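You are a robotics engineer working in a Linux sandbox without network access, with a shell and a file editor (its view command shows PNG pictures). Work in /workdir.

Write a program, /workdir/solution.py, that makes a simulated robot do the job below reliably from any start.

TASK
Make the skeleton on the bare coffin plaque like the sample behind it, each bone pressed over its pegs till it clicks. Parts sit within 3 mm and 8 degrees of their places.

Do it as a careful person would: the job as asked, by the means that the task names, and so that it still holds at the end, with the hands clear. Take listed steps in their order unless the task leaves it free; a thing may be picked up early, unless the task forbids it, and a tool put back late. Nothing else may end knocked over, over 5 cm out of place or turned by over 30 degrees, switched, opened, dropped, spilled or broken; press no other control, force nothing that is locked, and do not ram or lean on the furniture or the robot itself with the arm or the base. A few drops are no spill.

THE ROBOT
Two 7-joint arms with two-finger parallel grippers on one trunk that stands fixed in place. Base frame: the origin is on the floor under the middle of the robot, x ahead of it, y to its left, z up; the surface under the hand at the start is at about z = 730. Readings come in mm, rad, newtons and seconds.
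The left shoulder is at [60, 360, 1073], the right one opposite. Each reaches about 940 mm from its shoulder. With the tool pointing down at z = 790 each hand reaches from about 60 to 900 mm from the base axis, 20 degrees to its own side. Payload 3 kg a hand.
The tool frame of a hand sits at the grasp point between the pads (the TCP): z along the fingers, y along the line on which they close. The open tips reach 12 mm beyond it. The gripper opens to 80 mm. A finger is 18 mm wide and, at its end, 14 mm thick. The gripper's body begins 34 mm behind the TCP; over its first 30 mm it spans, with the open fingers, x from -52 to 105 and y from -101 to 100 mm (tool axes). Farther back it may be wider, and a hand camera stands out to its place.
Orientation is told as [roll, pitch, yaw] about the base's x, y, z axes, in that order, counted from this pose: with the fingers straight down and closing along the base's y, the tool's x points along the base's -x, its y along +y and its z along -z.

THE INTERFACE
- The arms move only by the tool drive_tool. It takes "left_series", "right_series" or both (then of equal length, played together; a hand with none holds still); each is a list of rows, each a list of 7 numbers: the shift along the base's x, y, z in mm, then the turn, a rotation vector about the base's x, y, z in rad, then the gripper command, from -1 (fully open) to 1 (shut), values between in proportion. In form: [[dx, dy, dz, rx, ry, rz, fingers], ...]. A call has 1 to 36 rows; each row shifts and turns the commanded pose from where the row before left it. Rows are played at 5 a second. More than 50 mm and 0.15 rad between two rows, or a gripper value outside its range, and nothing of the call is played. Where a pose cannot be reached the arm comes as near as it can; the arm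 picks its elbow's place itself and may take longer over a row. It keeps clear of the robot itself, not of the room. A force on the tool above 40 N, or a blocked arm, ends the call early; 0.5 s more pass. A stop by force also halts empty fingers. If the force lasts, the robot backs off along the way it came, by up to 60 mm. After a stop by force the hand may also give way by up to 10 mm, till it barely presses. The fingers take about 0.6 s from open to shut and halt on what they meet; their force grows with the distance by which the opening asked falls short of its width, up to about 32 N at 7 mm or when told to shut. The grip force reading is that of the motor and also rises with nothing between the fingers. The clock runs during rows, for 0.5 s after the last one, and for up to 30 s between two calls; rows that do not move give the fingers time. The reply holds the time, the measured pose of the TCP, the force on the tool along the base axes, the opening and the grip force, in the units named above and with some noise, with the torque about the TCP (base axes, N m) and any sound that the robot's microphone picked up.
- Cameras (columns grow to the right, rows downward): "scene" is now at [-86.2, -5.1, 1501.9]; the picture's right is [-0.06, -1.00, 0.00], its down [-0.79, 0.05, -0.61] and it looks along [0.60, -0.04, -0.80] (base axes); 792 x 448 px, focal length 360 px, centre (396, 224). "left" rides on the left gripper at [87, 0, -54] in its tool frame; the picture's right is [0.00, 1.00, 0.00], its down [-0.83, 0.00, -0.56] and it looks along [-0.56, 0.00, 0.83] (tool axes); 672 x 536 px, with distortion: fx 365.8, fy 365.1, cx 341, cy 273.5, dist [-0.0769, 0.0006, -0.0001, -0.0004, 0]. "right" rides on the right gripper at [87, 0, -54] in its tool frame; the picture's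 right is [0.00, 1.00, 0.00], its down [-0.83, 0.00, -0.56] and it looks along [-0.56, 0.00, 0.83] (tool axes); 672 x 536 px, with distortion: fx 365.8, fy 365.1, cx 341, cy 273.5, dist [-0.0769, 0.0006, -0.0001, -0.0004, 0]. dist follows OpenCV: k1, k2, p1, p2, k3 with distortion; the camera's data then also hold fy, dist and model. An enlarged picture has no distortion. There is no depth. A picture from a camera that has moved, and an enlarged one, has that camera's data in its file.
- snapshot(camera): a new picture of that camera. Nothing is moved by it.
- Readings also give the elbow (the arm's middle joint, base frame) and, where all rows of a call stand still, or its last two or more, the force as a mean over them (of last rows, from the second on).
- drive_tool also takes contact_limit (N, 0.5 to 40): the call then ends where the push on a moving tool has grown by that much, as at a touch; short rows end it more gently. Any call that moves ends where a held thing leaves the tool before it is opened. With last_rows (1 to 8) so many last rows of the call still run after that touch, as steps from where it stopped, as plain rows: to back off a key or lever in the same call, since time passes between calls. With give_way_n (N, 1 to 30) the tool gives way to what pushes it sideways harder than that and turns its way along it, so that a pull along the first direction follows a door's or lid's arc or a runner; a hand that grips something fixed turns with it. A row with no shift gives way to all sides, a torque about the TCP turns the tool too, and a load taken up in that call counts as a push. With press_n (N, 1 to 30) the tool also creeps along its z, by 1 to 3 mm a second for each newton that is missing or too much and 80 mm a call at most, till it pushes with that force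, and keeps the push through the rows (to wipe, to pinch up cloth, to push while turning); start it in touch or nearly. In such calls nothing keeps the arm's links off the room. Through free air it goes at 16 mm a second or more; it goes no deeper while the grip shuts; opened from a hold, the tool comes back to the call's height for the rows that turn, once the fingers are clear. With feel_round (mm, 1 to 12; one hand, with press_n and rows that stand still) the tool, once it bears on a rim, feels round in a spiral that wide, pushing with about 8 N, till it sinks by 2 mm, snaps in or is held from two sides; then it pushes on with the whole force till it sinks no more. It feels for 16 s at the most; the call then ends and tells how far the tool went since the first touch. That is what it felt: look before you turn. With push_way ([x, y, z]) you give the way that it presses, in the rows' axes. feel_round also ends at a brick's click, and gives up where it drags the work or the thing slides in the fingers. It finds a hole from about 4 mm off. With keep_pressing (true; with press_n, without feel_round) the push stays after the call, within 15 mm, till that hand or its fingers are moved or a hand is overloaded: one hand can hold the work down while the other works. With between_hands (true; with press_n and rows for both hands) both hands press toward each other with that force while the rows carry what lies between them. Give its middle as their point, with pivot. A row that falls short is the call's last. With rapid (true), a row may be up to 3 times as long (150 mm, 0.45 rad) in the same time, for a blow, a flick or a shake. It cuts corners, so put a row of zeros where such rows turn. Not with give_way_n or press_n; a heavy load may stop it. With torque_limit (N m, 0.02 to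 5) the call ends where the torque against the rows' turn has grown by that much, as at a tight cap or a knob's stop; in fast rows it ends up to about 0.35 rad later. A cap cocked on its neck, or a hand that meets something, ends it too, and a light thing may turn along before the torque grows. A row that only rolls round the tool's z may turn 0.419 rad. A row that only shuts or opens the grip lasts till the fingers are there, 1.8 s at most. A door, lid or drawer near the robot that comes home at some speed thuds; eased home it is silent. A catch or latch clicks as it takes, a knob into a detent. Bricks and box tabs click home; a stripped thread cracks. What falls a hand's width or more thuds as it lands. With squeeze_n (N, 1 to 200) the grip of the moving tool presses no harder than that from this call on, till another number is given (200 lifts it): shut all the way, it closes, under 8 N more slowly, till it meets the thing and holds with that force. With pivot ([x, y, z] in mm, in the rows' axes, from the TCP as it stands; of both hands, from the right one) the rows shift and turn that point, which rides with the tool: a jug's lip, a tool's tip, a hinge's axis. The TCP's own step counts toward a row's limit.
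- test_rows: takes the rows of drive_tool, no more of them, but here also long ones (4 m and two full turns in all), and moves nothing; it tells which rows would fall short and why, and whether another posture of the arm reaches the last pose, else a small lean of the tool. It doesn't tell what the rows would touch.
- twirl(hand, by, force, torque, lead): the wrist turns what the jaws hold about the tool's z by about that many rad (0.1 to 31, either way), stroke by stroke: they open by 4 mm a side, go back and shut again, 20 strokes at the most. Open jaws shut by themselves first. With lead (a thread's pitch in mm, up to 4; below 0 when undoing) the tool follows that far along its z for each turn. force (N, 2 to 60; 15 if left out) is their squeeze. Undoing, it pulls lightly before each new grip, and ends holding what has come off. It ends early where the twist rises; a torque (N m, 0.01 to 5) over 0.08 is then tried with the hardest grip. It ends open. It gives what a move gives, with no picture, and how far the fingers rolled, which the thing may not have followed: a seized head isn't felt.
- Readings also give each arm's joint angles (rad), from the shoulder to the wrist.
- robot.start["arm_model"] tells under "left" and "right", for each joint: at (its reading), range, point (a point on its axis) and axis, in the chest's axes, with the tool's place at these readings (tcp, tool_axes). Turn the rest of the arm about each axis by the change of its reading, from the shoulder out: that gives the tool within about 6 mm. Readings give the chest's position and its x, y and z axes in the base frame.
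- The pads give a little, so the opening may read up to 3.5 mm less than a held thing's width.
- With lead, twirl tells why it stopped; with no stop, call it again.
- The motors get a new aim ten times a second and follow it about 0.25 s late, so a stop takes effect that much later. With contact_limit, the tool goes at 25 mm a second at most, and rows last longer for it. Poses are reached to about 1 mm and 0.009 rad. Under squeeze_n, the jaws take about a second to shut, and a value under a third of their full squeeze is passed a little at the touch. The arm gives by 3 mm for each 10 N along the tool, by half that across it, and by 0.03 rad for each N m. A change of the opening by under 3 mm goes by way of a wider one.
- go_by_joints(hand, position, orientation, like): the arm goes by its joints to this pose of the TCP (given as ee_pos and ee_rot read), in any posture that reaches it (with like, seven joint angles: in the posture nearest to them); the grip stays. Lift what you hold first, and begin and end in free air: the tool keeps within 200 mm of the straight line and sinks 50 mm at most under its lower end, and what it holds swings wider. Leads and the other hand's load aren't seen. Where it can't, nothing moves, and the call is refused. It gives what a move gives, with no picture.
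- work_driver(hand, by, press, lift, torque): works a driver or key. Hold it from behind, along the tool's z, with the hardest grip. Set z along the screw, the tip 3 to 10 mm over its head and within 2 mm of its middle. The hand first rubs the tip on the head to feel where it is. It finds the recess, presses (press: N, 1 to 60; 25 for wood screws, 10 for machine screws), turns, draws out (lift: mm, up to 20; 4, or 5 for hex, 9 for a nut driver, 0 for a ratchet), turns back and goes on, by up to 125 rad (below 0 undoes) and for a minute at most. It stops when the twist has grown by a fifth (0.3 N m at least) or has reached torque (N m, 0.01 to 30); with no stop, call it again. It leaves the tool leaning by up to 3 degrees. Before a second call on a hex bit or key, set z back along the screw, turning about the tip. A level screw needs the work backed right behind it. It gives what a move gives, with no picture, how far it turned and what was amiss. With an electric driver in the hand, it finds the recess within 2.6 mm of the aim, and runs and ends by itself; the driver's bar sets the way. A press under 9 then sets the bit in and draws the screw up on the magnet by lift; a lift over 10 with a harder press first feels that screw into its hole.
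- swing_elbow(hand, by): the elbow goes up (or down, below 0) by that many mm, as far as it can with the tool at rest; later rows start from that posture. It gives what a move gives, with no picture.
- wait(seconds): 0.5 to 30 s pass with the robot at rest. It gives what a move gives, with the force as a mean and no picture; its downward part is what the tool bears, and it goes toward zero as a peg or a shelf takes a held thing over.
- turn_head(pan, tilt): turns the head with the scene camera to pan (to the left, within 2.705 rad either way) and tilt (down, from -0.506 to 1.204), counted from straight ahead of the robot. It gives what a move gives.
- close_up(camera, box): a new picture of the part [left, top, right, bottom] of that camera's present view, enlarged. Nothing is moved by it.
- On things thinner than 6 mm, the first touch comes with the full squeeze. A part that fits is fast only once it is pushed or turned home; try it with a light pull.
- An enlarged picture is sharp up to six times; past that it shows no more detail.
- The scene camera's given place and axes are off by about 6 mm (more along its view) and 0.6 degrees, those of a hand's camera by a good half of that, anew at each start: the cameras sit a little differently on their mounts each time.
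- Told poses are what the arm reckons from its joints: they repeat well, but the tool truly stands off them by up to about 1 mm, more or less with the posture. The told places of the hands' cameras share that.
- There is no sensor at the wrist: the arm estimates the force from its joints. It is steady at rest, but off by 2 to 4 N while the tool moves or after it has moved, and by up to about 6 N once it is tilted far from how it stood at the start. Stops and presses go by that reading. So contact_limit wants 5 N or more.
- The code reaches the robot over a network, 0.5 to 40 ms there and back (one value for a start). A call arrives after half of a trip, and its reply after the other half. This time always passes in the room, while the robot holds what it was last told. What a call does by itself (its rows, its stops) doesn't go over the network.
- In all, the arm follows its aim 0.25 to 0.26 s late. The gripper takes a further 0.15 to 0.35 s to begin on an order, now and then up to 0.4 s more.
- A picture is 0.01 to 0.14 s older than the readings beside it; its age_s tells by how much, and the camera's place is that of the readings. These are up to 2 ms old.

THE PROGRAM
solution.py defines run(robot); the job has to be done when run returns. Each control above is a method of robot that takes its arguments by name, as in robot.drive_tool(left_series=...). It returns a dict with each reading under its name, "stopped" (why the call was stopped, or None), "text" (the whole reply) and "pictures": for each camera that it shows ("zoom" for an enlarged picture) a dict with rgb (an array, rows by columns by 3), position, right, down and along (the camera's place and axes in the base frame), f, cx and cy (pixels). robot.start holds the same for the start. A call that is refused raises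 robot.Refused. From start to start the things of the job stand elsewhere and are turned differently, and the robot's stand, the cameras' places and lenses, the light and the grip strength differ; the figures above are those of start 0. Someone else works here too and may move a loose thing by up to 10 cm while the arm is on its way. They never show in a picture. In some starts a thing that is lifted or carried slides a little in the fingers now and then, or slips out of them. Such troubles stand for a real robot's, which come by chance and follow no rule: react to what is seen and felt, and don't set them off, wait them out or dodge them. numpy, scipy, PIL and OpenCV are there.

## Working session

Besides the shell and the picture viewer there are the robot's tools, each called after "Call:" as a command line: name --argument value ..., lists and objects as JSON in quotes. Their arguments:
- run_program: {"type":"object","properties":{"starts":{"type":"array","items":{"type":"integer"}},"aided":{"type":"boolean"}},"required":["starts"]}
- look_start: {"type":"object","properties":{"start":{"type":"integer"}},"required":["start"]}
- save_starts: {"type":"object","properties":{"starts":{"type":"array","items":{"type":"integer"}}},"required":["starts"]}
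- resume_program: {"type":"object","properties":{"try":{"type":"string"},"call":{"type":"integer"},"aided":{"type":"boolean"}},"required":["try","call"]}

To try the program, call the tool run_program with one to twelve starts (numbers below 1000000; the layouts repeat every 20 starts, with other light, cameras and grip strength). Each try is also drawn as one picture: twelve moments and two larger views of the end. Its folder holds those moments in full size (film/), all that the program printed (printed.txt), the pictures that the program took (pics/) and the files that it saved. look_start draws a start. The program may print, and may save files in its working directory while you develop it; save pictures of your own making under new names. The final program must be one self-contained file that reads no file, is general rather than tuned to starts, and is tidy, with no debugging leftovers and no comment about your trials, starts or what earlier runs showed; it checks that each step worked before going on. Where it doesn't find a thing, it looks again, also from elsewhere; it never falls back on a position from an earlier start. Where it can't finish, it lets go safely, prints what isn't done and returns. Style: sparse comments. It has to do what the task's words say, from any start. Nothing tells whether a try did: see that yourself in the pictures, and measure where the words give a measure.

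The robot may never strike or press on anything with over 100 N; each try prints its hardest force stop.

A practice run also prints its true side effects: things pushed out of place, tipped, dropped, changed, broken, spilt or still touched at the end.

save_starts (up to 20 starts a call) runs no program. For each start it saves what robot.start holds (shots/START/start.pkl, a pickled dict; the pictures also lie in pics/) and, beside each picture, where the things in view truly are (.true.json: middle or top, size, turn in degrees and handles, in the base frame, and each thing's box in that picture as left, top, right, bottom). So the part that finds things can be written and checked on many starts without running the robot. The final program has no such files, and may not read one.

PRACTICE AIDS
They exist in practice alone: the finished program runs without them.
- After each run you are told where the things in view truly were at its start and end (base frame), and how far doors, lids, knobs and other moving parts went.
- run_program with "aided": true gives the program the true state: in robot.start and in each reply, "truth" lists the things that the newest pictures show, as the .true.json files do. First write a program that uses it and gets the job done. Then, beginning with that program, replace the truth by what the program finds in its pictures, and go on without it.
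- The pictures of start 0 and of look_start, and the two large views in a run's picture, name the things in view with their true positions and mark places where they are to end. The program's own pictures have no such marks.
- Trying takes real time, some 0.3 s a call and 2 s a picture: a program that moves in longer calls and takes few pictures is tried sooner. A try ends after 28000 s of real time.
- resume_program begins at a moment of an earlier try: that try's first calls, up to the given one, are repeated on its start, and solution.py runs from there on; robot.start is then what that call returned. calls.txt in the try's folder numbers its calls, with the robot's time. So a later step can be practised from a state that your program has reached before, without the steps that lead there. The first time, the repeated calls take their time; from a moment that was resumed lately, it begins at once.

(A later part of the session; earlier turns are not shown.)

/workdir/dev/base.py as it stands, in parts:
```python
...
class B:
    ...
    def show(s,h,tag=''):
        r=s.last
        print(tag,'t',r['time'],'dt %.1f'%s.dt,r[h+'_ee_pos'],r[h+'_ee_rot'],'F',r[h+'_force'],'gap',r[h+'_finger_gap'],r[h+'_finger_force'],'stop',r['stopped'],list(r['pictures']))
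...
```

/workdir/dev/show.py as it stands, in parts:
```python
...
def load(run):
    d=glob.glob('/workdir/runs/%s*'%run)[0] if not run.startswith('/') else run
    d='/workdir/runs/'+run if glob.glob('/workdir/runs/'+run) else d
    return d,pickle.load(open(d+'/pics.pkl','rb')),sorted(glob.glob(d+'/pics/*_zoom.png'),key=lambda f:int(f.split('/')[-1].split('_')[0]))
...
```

Call:
run_program --starts '[21,23,26,29,30,35]' --aided true

```text
start 21: the program ran to its end; ended at 471 s after 387 calls; force stops 0; side effects: none; picture: runs/011_start21/film.png
truly, at the start (base frame, mm): coffin plaque middle [575.0, -15.0, 747.0], turned -90.0 degrees; skull middle [717.0, -280.0, 744.0], turned -20.0 degrees; rib cage middle [678.0, 345.0, 744.0], turned -116.0 degrees; hip bone middle [625.0, -343.0, 744.0], turned 40.0 degrees; upper arm bone middle [500.0, 145.0, 744.0], turned -75.0 degrees; upper arm bone middle [703.0, -183.0, 744.0], turned -96.0 degrees; forearm bone middle [611.0, 152.0, 744.0], turned -100.0 degrees; forearm bone middle [566.0, -268.0, 744.0], turned -70.0 degrees; thigh bone middle [575.0, 315.0, 744.0], turned -82.0 degrees; thigh bone middle [502.0, -194.0, 744.0], turned -102.0 degrees; shin bone middle [575.0, 230.0, 744.0], turned -115.0 degrees; shin bone middle [605.0, -172.0, 744.0], turned 131.0 degrees; foot bone middle [487.0, 229.0, 744.0], turned -60.0 degrees; foot bone middle [461.0, -257.0, 744.0], turned 165.0 degrees; ball of twine middle [533.0, 446.0, 766.0], turned -107.0 degrees; winding peg middle [665.0, 478.0, 761.0], turned -90.0 degrees
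truly, at the end (base frame, mm): coffin plaque middle [576.0, -14.0, 747.0], turned -90.0 degrees; skull middle [703.0, -14.0, 753.0], turned -90.0 degrees; rib cage middle [648.0, -14.0, 753.0], turned -90.0 degrees; hip bone middle [604.0, -14.0, 753.0], turned -90.0 degrees; upper arm bone middle [648.0, 42.0, 753.0], turned -91.0 degrees; upper arm bone middle [649.0, -70.0, 753.0], turned -90.0 degrees; forearm bone middle [591.0, 42.0, 753.0], turned -90.0 degrees; forearm bone middle [592.0, -70.0, 753.0], turned -90.0 degrees; thigh bone middle [554.0, 5.0, 753.0], turned -90.0 degrees; thigh bone middle [554.0, -33.0, 753.0], turned -90.0 degrees; shin bone middle [493.0, 4.0, 753.0], turned -89.0 degrees; shin bone middle [493.0, -34.0, 753.0], turned 90.0 degrees; foot bone middle [448.0, 4.0, 753.0], turned -90.0 degrees; foot bone middle [448.0, -34.0, 753.0], turned -90.0 degrees; ball of twine middle [533.0, 446.0, 766.0], turned -107.0 degrees; winding peg middle [665.0, 478.0, 761.0], turned -90.0 degrees
All bones clicked home and were seen in place.

start 23: the program ran to its end; ended at 658 s after 511 calls; force stops 0; side effects: none; picture: runs/011_start23/film.png
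truly, at the start (base frame, mm): coffin plaque middle [625.0, -15.0, 747.0], turned -90.0 degrees; skull middle [822.0, -285.0, 744.0], turned -106.0 degrees; rib cage middle [741.0, 262.0, 744.0], turned -159.0 degrees; hip bone middle [655.0, -350.0, 744.0], turned -80.0 degrees; upper arm bone middle [550.0, 145.0, 744.0], turned -75.0 degrees; upper arm bone middle [735.0, -180.0, 744.0], turned -120.0 degrees; forearm bone middle [661.0, 152.0, 744.0], turned -100.0 degrees; forearm bone middle [616.0, -268.0, 744.0], turned -70.0 degrees; thigh bone middle [605.0, 307.0, 744.0], turned 25.0 degrees; thigh bone middle [535.0, -157.0, 744.0], turned 135.0 degrees; shin bone middle [621.0, 220.0, 744.0], turned 69.0 degrees; shin bone middle [645.0, -180.0, 744.0], turned -84.0 degrees; foot bone middle [537.0, 229.0, 744.0], turned -60.0 degrees; foot bone middle [532.0, -264.0, 744.0], turned -105.0 degrees; skeleton kit board middle [720.0, -15.0, 734.0], turned -90.0 degrees; ball of twine middle [623.0, 448.0, 766.0], turned -64.0 degrees
truly, at the end (base frame, mm): coffin plaque middle [626.0, -15.0, 747.0], turned -90.0 degrees; skull middle [753.0, -15.0, 753.0], turned -91.0 degrees; rib cage middle [698.0, -15.0, 753.0], turned -90.0 degrees; hip bone middle [654.0, -15.0, 753.0], turned -90.0 degrees; upper arm bone middle [563.0, 49.0, 753.0], turned -84.0 degrees; upper arm bone middle [699.0, -71.0, 753.0], turned 89.0 degrees; forearm bone middle [641.0, 41.0, 753.0], turned -91.0 degrees; forearm bone middle [641.0, -71.0, 753.0], turned -90.0 degrees; thigh bone middle [604.0, 4.0, 753.0], turned 90.0 degrees; thigh bone middle [604.0, -34.0, 753.0], turned 89.0 degrees; shin bone middle [543.0, 4.0, 753.0], turned 89.0 degrees; shin bone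 middle [543.0, -34.0, 753.0], turned 90.0 degrees; foot bone middle [498.0, 5.0, 753.0], turned -90.0 degrees; ball of twine middle [623.0, 448.0, 766.0], turned -64.0 degrees; winding peg middle [715.0, 478.0, 761.0], turned -90.0 degrees; winding peg middle [715.0, 522.0, 761.0], turned -90.0 degrees
Not done: left upper arm bone

start 26: the program ran to its end; ended at 439 s after 347 calls; force stops 1, the hardest at 40 N; side effects: none; picture: runs/011_start26/film.png
truly, at the start (base frame, mm): coffin plaque middle [525.0, -15.0, 747.0], turned -90.0 degrees; skull middle [644.0, -342.0, 744.0], turned -44.0 degrees; rib cage middle [358.0, 285.0, 744.0], turned 87.0 degrees; hip bone middle [555.0, -350.0, 744.0], turned -80.0 degrees; upper arm bone middle [450.0, 145.0, 744.0], turned -75.0 degrees; upper arm bone middle [614.0, -175.0, 744.0], turned 117.0 degrees; forearm bone middle [561.0, 152.0, 744.0], turned -100.0 degrees; forearm bone middle [495.0, -256.0, 744.0], turned 142.0 degrees; thigh bone middle [509.0, 308.0, 744.0], turned -137.0 degrees; thigh bone middle [450.0, -175.0, 744.0], turned -102.0 degrees; shin bone middle [525.0, 230.0, 744.0], turned -115.0 degrees; shin bone middle [545.0, -180.0, 744.0], turned -84.0 degrees; foot bone middle [437.0, 228.0, 744.0], turned -60.0 degrees; foot bone middle [429.0, -250.0, 744.0], turned -171.0 degrees; skeleton kit board middle [620.0, -15.0, 734.0], turned -90.0 degrees; ball of twine middle [490.0, 458.0, 766.0], turned -93.0 degrees
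truly, at the end (base frame, mm): coffin plaque middle [526.0, -16.0, 747.0], turned -90.0 degrees; skull middle [653.0, -17.0, 753.0], turned -91.0 degrees; rib cage middle [598.0, -16.0, 753.0], turned -90.0 degrees; hip bone middle [554.0, -16.0, 753.0], turned -91.0 degrees; upper arm bone middle [599.0, 40.0, 753.0], turned -90.0 degrees; upper arm bone middle [598.0, -72.0, 753.0], turned 89.0 degrees; forearm bone middle [542.0, 40.0, 753.0], turned -91.0 degrees; forearm bone middle [541.0, -72.0, 753.0], turned -90.0 degrees; thigh bone middle [504.0, 3.0, 753.0], turned -90.0 degrees; thigh bone middle [503.0, -35.0, 753.0], turned -90.0 degrees; shin bone middle [443.0, 4.0, 753.0], turned -91.0 degrees; shin bone middle [443.0, -34.0, 753.0], turned 89.0 degrees; foot bone middle [398.0, 4.0, 753.0], turned -90.0 degrees; ball of twine middle [490.0, 458.0, 766.0], turned -93.0 degrees; winding peg middle [615.0, 478.0, 761.0], turned -90.0 degrees; winding peg middle [615.0, 522.0, 761.0], turned -90.0 degrees
All bones clicked home and were seen in place.

start 29: the program ran to its end; ended at 684 s after 556 calls; force stops 1, the hardest at 40 N; side effects: none; picture: runs/011_start29/film.png
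truly, at the start (base frame, mm): coffin plaque middle [675.0, 85.0, 747.0], turned -90.0 degrees; skull middle [741.0, -147.0, 744.0], turned 91.0 degrees; rib cage middle [882.0, 312.0, 744.0], turned 29.0 degrees; hip bone middle [705.0, -250.0, 744.0], turned -80.0 degrees; upper arm bone middle [600.0, 245.0, 744.0], turned -75.0 degrees; upper arm bone middle [767.0, -68.0, 744.0], turned -155.0 degrees; forearm bone middle [711.0, 252.0, 744.0], turned -100.0 degrees; forearm bone middle [666.0, -168.0, 744.0], turned -70.0 degrees; thigh bone middle [694.0, 401.0, 744.0], turned 89.0 degrees; thigh bone middle [600.0, -75.0, 744.0], turned -102.0 degrees; shin bone middle [675.0, 330.0, 744.0], turned -115.0 degrees; shin bone middle [685.0, -69.0, 744.0], turned -43.0 degrees; foot bone middle [565.0, 323.0, 744.0], turned 32.0 degrees; foot bone middle [582.0, -164.0, 744.0], turned -105.0 degrees; ball of twine middle [666.0, 520.0, 766.0], turned -90.0 degrees; skeleton kit board middle [770.0, 85.0, 734.0], turned -90.0 degrees
truly, at the end (base frame, mm): coffin plaque middle [674.0, 84.0, 747.0], turned -90.0 degrees; skull middle [801.0, 84.0, 753.0], turned -90.0 degrees; rib cage middle [746.0, 84.0, 753.0], turned -90.0 degrees; hip bone middle [702.0, 84.0, 753.0], turned -89.0 degrees; upper arm bone middle [746.0, 140.0, 753.0], turned -89.0 degrees; upper arm bone middle [747.0, 28.0, 753.0], turned -89.0 degrees; forearm bone middle [689.0, 140.0, 753.0], turned -90.0 degrees; forearm bone middle [689.0, 28.0, 753.0], turned -90.0 degrees; thigh bone middle [652.0, 103.0, 753.0], turned 90.0 degrees; thigh bone middle [652.0, 65.0, 753.0], turned 90.0 degrees; shin bone middle [591.0, 103.0, 753.0], turned -90.0 degrees; shin bone middle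 [591.0, 65.0, 753.0], turned 90.0 degrees; foot bone middle [546.0, 103.0, 753.0], turned -90.0 degrees; foot bone middle [546.0, 65.0, 753.0], turned -91.0 degrees; ball of twine middle [666.0, 520.0, 766.0], turned -90.0 degrees; winding peg middle [765.0, 578.0, 761.0], turned -90.0 degrees
All bones clicked home and were seen in place.

start 30: the program ran to its end; ended at 491 s after 363 calls; force stops 0; side effects: none; picture: runs/011_start30/film.png
truly, at the start (base frame, mm): coffin plaque middle [686.0, -67.0, 747.0], turned -90.0 degrees; skull middle [637.0, -429.0, 744.0], turned -54.0 degrees; rib cage middle [811.0, 131.0, 744.0], turned 83.0 degrees; hip bone middle [715.0, -402.0, 744.0], turned -80.0 degrees; upper arm bone middle [611.0, 93.0, 744.0], turned -75.0 degrees; upper arm bone middle [795.0, -232.0, 744.0], turned -120.0 degrees; forearm bone middle [717.0, 108.0, 744.0], turned 129.0 degrees; forearm bone middle [676.0, -320.0, 744.0], turned -70.0 degrees; thigh bone middle [686.0, 263.0, 744.0], turned -82.0 degrees; thigh bone middle [624.0, -241.0, 744.0], turned -84.0 degrees; shin bone middle [676.0, 197.0, 744.0], turned 5.0 degrees; shin bone middle [705.0, -232.0, 744.0], turned -84.0 degrees; foot bone middle [598.0, 176.0, 744.0], turned -60.0 degrees; foot bone middle [611.0, -303.0, 744.0], turned 149.0 degrees; ball of twine middle [610.0, 394.0, 766.0], turned -73.0 degrees; skeleton kit board middle [781.0, -67.0, 734.0], turned -90.0 degrees
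truly, at the end (base frame, mm): coffin plaque middle [686.0, -68.0, 747.0], turned -90.0 degrees; skull middle [813.0, -67.0, 753.0], turned -89.0 degrees; rib cage middle [758.0, -68.0, 753.0], turned -90.0 degrees; hip bone middle [714.0, -68.0, 753.0], turned -90.0 degrees; upper arm bone middle [759.0, -11.0, 753.0], turned 91.0 degrees; upper arm bone middle [759.0, -123.0, 753.0], turned -90.0 degrees; forearm bone middle [701.0, -12.0, 753.0], turned -90.0 degrees; forearm bone middle [702.0, -124.0, 753.0], turned -90.0 degrees; thigh bone middle [664.0, -49.0, 753.0], turned 91.0 degrees; thigh bone middle [664.0, -87.0, 753.0], turned -90.0 degrees; shin bone middle [603.0, -49.0, 753.0], turned 90.0 degrees; shin bone middle [603.0, -87.0, 753.0], turned -90.0 degrees; foot bone middle [559.0, -49.0, 753.0], turned -89.0 degrees; foot bone middle [559.0, -87.0, 753.0], turned -89.0 degrees; ball of twine middle [610.0, 394.0, 766.0], turned -73.0 degrees; winding peg middle [765.0, 472.0, 761.0], turned -90.0 degrees
All bones clicked home and were seen in place.

start 35: the program ran to its end; ended at 732 s after 500 calls; force stops 1, the hardest at 40 N; side effects: none; picture: runs/011_start35/film.png
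truly, at the start (base frame, mm): coffin plaque middle [715.0, 25.0, 747.0], turned -90.0 degrees; skull middle [855.0, -232.0, 744.0], turned -134.0 degrees; rib cage middle [891.0, 262.0, 744.0], turned 103.0 degrees; hip bone middle [735.0, -291.0, 744.0], turned -13.0 degrees; upper arm bone middle [640.0, 186.0, 744.0], turned -75.0 degrees; upper arm bone middle [824.0, -140.0, 744.0], turned -120.0 degrees; forearm bone middle [728.0, 205.0, 744.0], turned 107.0 degrees; forearm bone middle [705.0, -228.0, 744.0], turned -70.0 degrees; thigh bone middle [716.0, 355.0, 744.0], turned -82.0 degrees; thigh bone middle [639.0, -134.0, 744.0], turned -102.0 degrees; shin bone middle [715.0, 270.0, 744.0], turned -115.0 degrees; shin bone middle [743.0, -122.0, 744.0], turned -159.0 degrees; foot bone middle [627.0, 269.0, 744.0], turned -60.0 degrees; foot bone middle [637.0, -215.0, 744.0], turned -48.0 degrees; ball of twine middle [735.0, 497.0, 766.0], turned -84.0 degrees; winding peg middle [815.0, 528.0, 761.0], turned -90.0 degrees
truly, at the end (base frame, mm): coffin plaque middle [713.0, 25.0, 747.0], turned -90.0 degrees; skull middle [841.0, 25.0, 753.0], turned -90.0 degrees; rib cage middle [786.0, 25.0, 753.0], turned -90.0 degrees; upper arm bone middle [787.0, 81.0, 753.0], turned 91.0 degrees; upper arm bone middle [786.0, -31.0, 753.0], turned -90.0 degrees; forearm bone middle [729.0, 81.0, 753.0], turned -90.0 degrees; forearm bone middle [729.0, -31.0, 753.0], turned -90.0 degrees; thigh bone middle [692.0, 44.0, 753.0], turned 90.0 degrees; thigh bone middle [691.0, 6.0, 753.0], turned 90.0 degrees; shin bone middle [630.0, 44.0, 753.0], turned -91.0 degrees; shin bone middle [630.0, 6.0, 753.0], turned 90.0 degrees; foot bone middle [586.0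, 44.0, 753.0], turned -91.0 degrees; foot bone middle [586.0, 6.0, 753.0], turned -90.0 degrees; ball of twine middle [735.0, 497.0, 766.0], turned -84.0 degrees
Not done: hip bone
```

```bash
cd /workdir; python3 dev/brief.py 011
```

```text
== 011_start21 All bones clicked home and were seen in place.
 92.7 PLAN rib cage [677.43 345.16 738.48 -26.13] 10.3 ('left', (1, 0, 56), 0, 38) [660. 300. -30.] call 66
 165.9 fit track_plaque plaque #28 0.66 248 [ 3.8 0.12 0.81 0.18 -0.32 -0.16]
 170.7 at [ 0.26 -0. 5.59] [0.13 0.08 0.01] F [ 1.3 -0.7 8.5]
 177.6 at [0.23 0.01 5.73] [-0.36 0.18 -0.25] F [0. 0.2 6.7]
 181.7 !! right stopped in row 3 (right hand): it sank and bears again, or is held from two sides; the commanded pose is now t [708. -14. 765.3] [ 1.1
 229.8 PLAN right foot bone [ 462.24 -260.82 739.21 -105.4 ] 5.9 ('left', (10.5, 0, 14), 0, 15) seat call 175
 249.9 fit track_plaque plaque #45 0.61 339 [-2.74 0.49 0.3 0.11 0.17 0.08]
 327.2 PLAN left thigh bone [574.35 314.93 738.49 7.91] 9.2 ('left', (0, 90, 63.6), 1, 30) [570. 300. 0.] call 259
 471.5 END real 683 s
== 011_start23 Not done: left upper arm bone
 395.2 !! right stopped in row 18 (right hand): the held thing left the tool; the commanded pose is now the measured one [573.3 36.9 791. ] [-0.3 -2.5
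 395.2 travel FAILED right [697.48 41.45 790.25 -33.82 -0.72 176.71] [573.3 36.9 791. -20.75 14.34 107.78]
 396.9 ABORT
 396.9 PRESSED left upper arm bone False 11 11
 404.4 scan left [572.97 35.19 739.8 ] True 1
 408.1 scan left [572.97 35.19 739.8 ] True 1
 416.5 scan right [516.25 -14.84 748.42] True 1
 419.2 scan right [716.24 -15.42 747.53] True 1
 426.8 scan left [516.89 205.15 750.37] True 1
 429.8 scan left [716.89 204.57 749.49] True 1
 437.9 scan right [ 515.6 -234.83 746.46] True 1
 441.6 scan right [ 715.6 -235.41 745.58] True 1
 447.3 scan left [517.42 385.14 751.97] True 1
 450.4 scan left [717.42 384.56 751.09] True 1
 455.4 scan right [ 515.07 -414.82 744.86] True 1
 458.8 scan right [ 715.07 -415.4 743.98] True 1
 463.9 scan right [516.25 -14.84 748.42] True 1
 467.1 scan right [716.24 -15.42 747.53] True 1
 474.9 scan left [516.89 205.15 750.37] True 1
 478.7 scan left [716.89 204.57 749.49] True 1
 487.4 scan right [ 515.6 -234.83 746.46] True 1
 491.1 scan right [ 715.6 -235.41 745.58] True 1
 499.1 scan left [517.42 385.14 751.97] True 1
 504.1 scan left [717.42 384.56 751.09] True 1
 511.0 scan right [ 515.07 -414.82 744.86] True 1
 514.0 scan right [ 715.07 -415.4 743.98] True 1
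 550.8 scan right [517.27 -13.26 747.86] True 0
 553.7 scan right [717.27 -14.23 748.14] True 0
 561.1 scan left [518.34 206.74 747.66] True 0
 564.8 scan left [718.34 205.76 747.93] True 0
... 11 more
 625.3 scan right [ 716.2 -234.23 748.35] True 0
 633.5 scan left [519.22 386.74 747.48] True 0
 638.4 scan left [719.22 385.76 747.76] True 0
 645.8 scan right [ 515.32 -413.25 748.25] True 0
 648.5 scan right [ 715.32 -414.23 748.52] True 0
 658.0 END real 922 s
== 011_start26 All bones clicked home and were seen in place.
 391.9 !! left stopped in row 1 (left hand): the force on the tool passed its limit at 40 N (the readings are from after the [453.3 145.1 758.5] [1.1 
 397.0 fit view_held upper arm bone #76 0.52 90 [-1.05 0.3 -0.31 0.01 0.49 0.27]
 397.0 fit view_held upper arm bone #76 0.89 89 [ 0.2 0.27 -3.03 -0.46 1.72 0.4 ]
 397.0 fit view_held upper arm bone #76 0.27 86 [-1.39 -0.05 1.3 0.99 -3.65 -1.69]
 397.0 fit view_held upper arm bone #76 0.88 89 [ 4.16 0.27 -2.98 -0.45 1.8 0.39]
 397.0 fit view_held upper arm bone #76 0.88 89 [ 4.79 0.3 -2.82 -0.42 -10.02 0.32]
 397.0 fit view_held upper arm bone #76 0.37 91 [-1.88 -0.16 2.65 -0.22 -2.28 -1.32]
 397.0 fit view_held upper arm bone #76 0.88 89 [ 0.24 0.24 -3.04 -0.28 1.76 -9.55]
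 397.0 fit view_held upper arm bone #76 0.89 89 [ 0.17 0.26 -3.04 -0.66 1.63 10.28]
 439.4 END real 669 s
== 011_start29 All bones clicked home and were seen in place.
 93.9 PLAN rib cage [881.94 312.42 739.18 119.38] 12.6 ('left', (1, 0, 56), 0, 30) [780. 300. 90.] call 66
 148.6 PLAN skull [ 736.93 -146.54 738.89 -179.25] 10.1 ('right', (3, 0, 42), 1, 15) [ 750. -150. -30.] call 104
 208.2 PLAN hip bone [ 704.47 -250.29 738.9 10.15] 6.6 ('right', (2, 0, 51.8), 0, 15) [ 750. -180. -30.] call 145
 239.2 sight FALSE
 239.2 PLAN hip bone [ 750.1 -180.5 737.51 -29.91] 10.0 ('right', (2, 0, 51.8), 1, 15) [ 750. -150. -30.] call 166
 255.8 sight FALSE
 255.8 PLAN hip bone [ 749.55 -149.6 737.98 -29.59] 13.9 ('right', (2, 0, 51.8), 1, 15) [ 750. -150. -30.] call 185
 272.0 sight FALSE
 272.0 PLAN hip bone [ 750.24 -150.57 737.6 -30.41] 17.9 ('right', (2, 0, 51.8), 1, 15) [ 750. -150. -30.] call 204
 288.6 sight FALSE
 288.6 PLAN hip bone [ 750.23 -150.84 737.78 -30.13] 21.9 ('right', (2, 0, 51.8), 1, 15) [ 750. -150. -30.] call 223
 305.2 sight FALSE
 305.2 PLAN hip bone [ 750.26 -150.16 737.92 -30.36] 25.9 ('right', (2, 0, 51.8), 1, 15) [ 750. -150. -30.] call 242
 321.8 sight FALSE
 321.8 PLAN hip bone [ 750.12 -149.32 737.56 -29.92] 29.9 ('right', (2, 0, 51.8), 1, 15) [ 750. -150. -30.] call 261
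 338.4 sight FALSE
 338.4 PLAN hip bone [ 750.88 -150.21 737.79 -29.79] 31.3 ('right', (2, 0, 51.8), 1, 30) seat call 280
 348.9 fit track_plaque plaque #64 0.76 647 [-2.9 -0.93 0. -0.06 -0.31 0.12]
 403.2 !! right stopped in row 1 (right hand): the force on the tool passed its limit at 40 N (the readings are from after the [ 597.1 -169.2 759.8] [
 406.6 pick False gap 31.8 of 14
 412.6 fit view_held foot bone #75 0.24 183 [-0.94 -0.63 -0. 0.01 0.01 3.94]
 412.6 fit view_held foot bone #75 0.67 188 [ 0.09 -1.31 -0.38 -0.1 -15.81 4.04]
 412.6 fit view_held foot bone #75 0.18 177 [ 2.5 0.64 -2.53 2.27 1.79 5.8 ]
 412.6 fit view_held foot bone #75 0.89 190 [-4.23 -1.36 4.71 -0.11 -0.72 3.51]
 412.6 fit view_held foot bone #75 0.51 193 [ 6.86 -1.59 -9.77 -1.09 -10.79 3.6 ]
 412.6 fit view_held foot bone #75 0.69 187 [-3.28 -1.4 2.14 -0.2 -3.11 3.99]
 412.6 fit view_held foot bone #75 0.69 187 [ -0.08 -1.22 -0.55 -0.88 -15.26 -5.79]
 412.6 fit view_held foot bone #75 0.15 185 [-4.51 -1.12 6.3 1.59 8.73 -2.78]
 515.4 PLAN left thigh bone [693.67 401.22 739.18 -1.14] 9.5 ('left', (0, 90, 63.6), 0, 0) [720. 390. -30.] call 419
 533.0 fit view_held thigh bone #96 0.54 177 [-0.14 0.01 -0.29 -0.12 -0.8 -1.35]
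... 6 more
 533.0 fit view_held thigh bone #96 0.55 177 [ -0.15 0.31 -0.6 -2.63 -1.51 -11.54]
 533.0 fit view_held thigh bone #96 0.55 178 [-0.2 0.12 -0.44 -0.4 -1.5 7.9 ]
 562.6 at [ 0.74 -0.66 -2.52] [-0.15 -0.46 -0.07] F [-1.3 1.5 14.9]
 574.8 touch left [651.28 103.42 757.98] 758.4551741868793
 574.8 PLAN left foot bone [563.46 326.3 739.19 121.91] 4.9 ('left', (10.5, 0, 14), 0, 22) seat call 464
 684.0 END real 1021 s
== 011_start30 All bones clicked home and were seen in place.
 94.5 PLAN rib cage [812.24 129.59 739.21 173.47] 6.8 ('left', (1, 0, 56), 0, 15) [ 750. 210. -120.] call 66
 196.9 PLAN hip bone [ 716.08 -401.68 739.08 10.3 ] 4.1 ('right', (2, 0, 51.8), 0, 15) seat call 129
 251.7 fit view_held foot bone #42 0.27 183 [-1.27 0.4 -0.01 0. -0.01 -0.64]
 251.7 fit view_held foot bone #42 0.74 189 [ -0.22 0.01 -1.56 -0.92 -13.3 -1.18]
 251.7 fit view_held foot bone #42 0.18 172 [ 2.64 -0.17 -5.52 -0.49 4.71 -1.03]
 251.7 fit view_held foot bone #42 0.74 189 [ -0.15 0.06 2.16 -0.57 -13.06 -1.19]
 251.7 fit view_held foot bone #42 0.62 189 [ 6.37 0.27 -9.75 0.06 -14.41 -1.07]
 251.7 fit view_held foot bone #42 0.56 187 [ -0.69 0.21 4.28 0.68 -22.8 -1.76]
 251.7 fit view_held foot bone #42 0.15 184 [-1.4 -0. 4.61 -0.8 5.57 5.14]
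 251.7 fit view_held foot bone #42 0.93 189 [-3.84 -0.89 -0.15 -1.67 -0.62 9.08]
 490.6 END real 735 s
== 011_start35 Not done: hip bone
 91.6 PLAN rib cage [ 893.35 262.88 738.88 -167.21] 9.6 ('left', (1, 0, 56), 0, 30) [810. 300. -90.] call 66
 113.3 !! left stopped in row 12 (left hand): the held thing left the tool; the commanded pose is now the measured one [810.9 296.4 788.8] [-2.2 -0.1 
 113.3 travel FAILED left [810.26 295.88 789.34 22.97 22.99 -87.51] [810.9 296.4 788.8 22.76 23. -87.47]
 115.0 ABORT
 119.2 scan left [810.6 300.48 739.8 ] True 13
 119.2 PLAN rib cage [ 827.27 306.76 739.8 -103.17] 4.2 ('left', (1, 0, 56), 1, 22) seat call 80
 124.6 fit sight rib cage #21 0.64 714 [ 0.43 0.06 -0.01 -0. 0. 0.05]
 146.1 at [ 0.24 -0.49 6.42] [-0.18 0.02 0.03] F [-2.8 1.4 7.2]
 157.9 PLAN skull [ 858.4 -233.44 739.8 -43.41] 6.5 ('right', (3, 18, 41.5), 1, 37) seat call 112
 202.6 sight FALSE
 202.6 PLAN hip bone [ 734.84 -288.74 738.57 77.26] 6.6 ('right', (2, 0, 51.8), 0, 15) [ 780. -270. 90.] call 140
 209.0 sight FALSE
 215.2 sight FALSE
 215.2 PLAN hip bone [ 735.37 -288.21 738.79 77.28] 6.6 ('right', (2, 0, 51.8), 0, 15) [ 780. -270. 90.] call 146
 221.7 sight FALSE
 227.9 sight FALSE
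 227.9 PLAN hip bone [ 735.19 -288.63 738.38 77.35] 6.6 ('right', (2, 0, 51.8), 0, 15) [ 780. -270. 90.] call 152
 234.4 sight FALSE
 240.7 sight FALSE
 240.7 PLAN hip bone [ 735.36 -288.62 738.71 77.36] 6.6 ('right', (2, 0, 51.8), 0, 15) [ 780. -270. 90.] call 158
 247.2 sight FALSE
 253.4 sight FALSE
 253.4 PLAN hip bone [ 735.54 -288.84 738.53 77.33] 6.6 ('right', (2, 0, 51.8), 0, 15) [ 780. -270. 90.] call 164
 259.9 sight FALSE
 266.0 sight FALSE
 266.0 PLAN hip bone [ 735.55 -288.63 738.51 77.12] 6.6 ('right', (2, 0, 51.8), 0, 15) [ 780. -270. 90.] call 170
 272.5 sight FALSE
 278.6 sight FALSE
 278.6 PLAN hip bone [ 735.92 -288.89 738.72 77.31] 6.6 ('right', (2, 0, 51.8), 0, 15) [ 780. -270. 90.] call 176
 285.1 sight FALSE
... 28 more
 700.0 PLAN hip bone [ 735.44 -288.59 738.39 77.24] 6.5 ('right', (2, 0, 51.8), 0, 15) [ 750. -270. 90.] call 481
 706.5 sight FALSE
 712.8 sight FALSE
 712.8 PLAN hip bone [ 735.38 -288.56 738.33 77.25] 6.5 ('right', (2, 0, 51.8), 0, 15) [ 750. -270. 90.] call 487
 719.3 sight FALSE
 731.6 END real 1022 s
```

```bash
cd /workdir; awk '$1>=386 && $1<=409' runs/011_start23/log.txt | cut -c1-140; echo; awk '$1>=385 && $1<=397' runs/011_start26/log.txt | cut -c1-200 | head -9; echo;  awk '$1>=396 && $1<=407' runs/011_start29/log.txt | cut -c1-200; echo; grep -B5 -A3 "40 N" runs/011_start35/log.txt | cut -c1-200; awk '$1>=195 && $1<=216' runs/011_start35/log.txt | cut -c1-140; python3 - <<'E'
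import pickle
for r,a,b in (('23',386,409),('35',195,216),('29',230,240)):
    P=pickle.load(open('/workdir/runs/011_start%s/pics.pkl'%r,'rb')); print([(i,p['t']) for i,p in enumerate(P) if a<=p['t']<=b])
E
```

```text
 389.6       fit view_held upper arm bone #74 0.86 109 [ 0.29  1.24 -0.03  0.01  0.08 -0.04]
 391.1   pick True gap 10.8 of 10.4
 395.2    !! right stopped in row 18 (right hand): the held thing left the tool; the commanded pose is now the measured one [573.3  36.9 791
 395.2   travel FAILED right [697.48  41.45 790.25 -33.82  -0.72 176.71] [573.3   36.9  791.   -20.75  14.34 107.78]
 396.9   ABORT
 396.9   PRESSED left upper arm bone False 11 11
 396.9 -- call 311
 404.4   scan left [572.97  35.19 739.8 ] True 1
 408.1   scan left [572.97  35.19 739.8 ] True 1

 385.8       fit track_plaque plaque #72 0.62 453 [ 0.22 -0.01  0.27  0.1   0.15  0.11]
 385.8   PRESSED left shin bone True 11 11
 385.8 -- call 297
 385.8 PLAN left upper arm bone [452.08 142.52 739.4   15.03] 0.0 ('left', (0, 0, 10.4), 0, 30) seat
 387.5       fit sight upper arm bone #73 0.86 159 [-0.06  0.02  0.14  0.24  0.46 -0.13]
 387.5       fit sight upper arm bone #73 0.84 159 [-0.04  0.02 -0.    0.    0.   -0.05]
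 391.9    !! left stopped in row 1 (left hand): the force on the tool passed its limit at 40 N (the readings are from after the  [453.3 145.1 758.5] [1.1 3.6 1.7] 9.0
 391.9       fit view_held upper arm bone #74 0.87 86 [ 1.31 -0.45 -0.01  0.    0.04  0.03]
 393.5   pick True gap 8.6 of 10.4

 399.1       fit sight foot bone #72 0.87 212 [-0.04  0.09 -0.58  0.57  1.94 -0.  ]
 399.1       fit sight foot bone #72 0.82 212 [ 0.13 -0.13  0.    0.    0.    0.01]
 403.2    !! right stopped in row 1 (right hand): the force on the tool passed its limit at 40 N (the readings are from after the [ 597.1 -169.2  759.8] [-0.1 -0.1  3.3] 0.0
 406.6   pick False gap 31.8 of 14
 406.6       fit sight foot bone #73 0.87 211 [-0.12  0.23 -0.38  1.6   1.66 -0.23]
 406.6       fit sight foot bone #73 0.77 212 [ 0.37 -0.23  0.   -0.    0.    0.27]
 406.6 -- call 333
 406.6 PLAN right foot bone [ 577.21 -164.62  738.9   -11.56] 1.5 ('right', (10.5, 0, 14), 0, 22) seat

 373.7   PRESSED right shin bone True 5 5
 373.7 -- call 245
 373.7 PLAN right upper arm bone [ 824.95 -137.41  739.8   150.82] 0.7 ('right', (0, 0, 10.4), 0, 30) seat
 379.9       fit sight upper arm bone #64 0.94 159 [-0.01  0.    0.    0.01  0.15  0.01]
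 379.9       fit sight upper arm bone #64 0.91 159 [-0.22 -0.03 -0.   -0.    0.    0.01]
 384.1    !! right stopped in row 1 (right hand): the force on the tool passed its limit at 40 N (the readings are from after the [ 822.7 -138.   758.4] [-1.3 -2.7  1.1] 9.3
 384.1       fit view_held upper arm bone #65 0.85 91 [ 0.41 -0.16  0.07  0.03 -0.26  0.88]
 385.6   pick True gap 9.3 of 10.4
 387.4       fit view_held upper arm bone #66 0.84 103 [-0.75 -0.37  0.13  0.04 -0.38 -0.68]
 202.6       fit sight hip bone #33 0.83 237 [ 0.13  0.01  0.02  0.05 -1.07  0.03]
 202.6       fit sight hip bone #33 0.83 237 [ 0.  0.  0. -0. -0. -0.]
 202.6    sight FALSE
 202.6 -- call 140
 202.6 PLAN hip bone [ 734.84 -288.74  738.57   77.26] 6.6 ('right', (2, 0, 51.8), 0, 15) [ 780. -270.   90.]
 209.0       fit sight hip bone #34 0.81 237 [-0.07  0.    0.05  0.01  0.31  0.02]
 209.0       fit sight hip bone #34 0.73 237 [-0.31  0.02 -0.01 -0.    0.    0.01]
 209.0    sight FALSE
 209.0 -- call 143
 209.0 PLAN hip bone [ 734.59 -290.14  739.79   77.54] 0.4 ('right', (2, 0, 51.8), 1, 30) seat
 215.2       fit sight hip bone #35 0.84 237 [ 0.12  0.    0.02 -0.   -1.   -0.01]
 215.2       fit sight hip bone #35 0.84 237 [ 0. -0.  0.  0. -0.  0.]
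 215.2    sight FALSE
 215.2 -- call 146
 215.2 PLAN hip bone [ 735.37 -288.21  738.79   77.28] 6.6 ('right', (2, 0, 51.8), 0, 15) [ 780. -270.   90.]
[(74, 389.6), (75, 404.4), (76, 408.1)]
[(33, 202.6), (34, 209.0), (35, 215.2)]
[(37, 239.2)]
```

```bash
cd /workdir; python3 dev/show.py 011_start23 75 76 && cp /tmp/show.png /tmp/a.png; python3 dev/show.py 011_start35 33 34 && cp /tmp/show.png /tmp/b.png; python3 dev/show.py 011_start26 74 76; python3 -c "
import cv2,numpy as np
cv2.imwrite('/tmp/show.png',np.vstack([cv2.imread(f) for f in ('/tmp/a.png','/tmp/b.png','/tmp/show.png')]))"; grep -n -A1 "391.9" runs/011_start26/calls.txt | head -4
```

```text
304:304 391.9 s drive_tool
305:305 391.9 s close_up
306-306 393.5 s drive_tool
```

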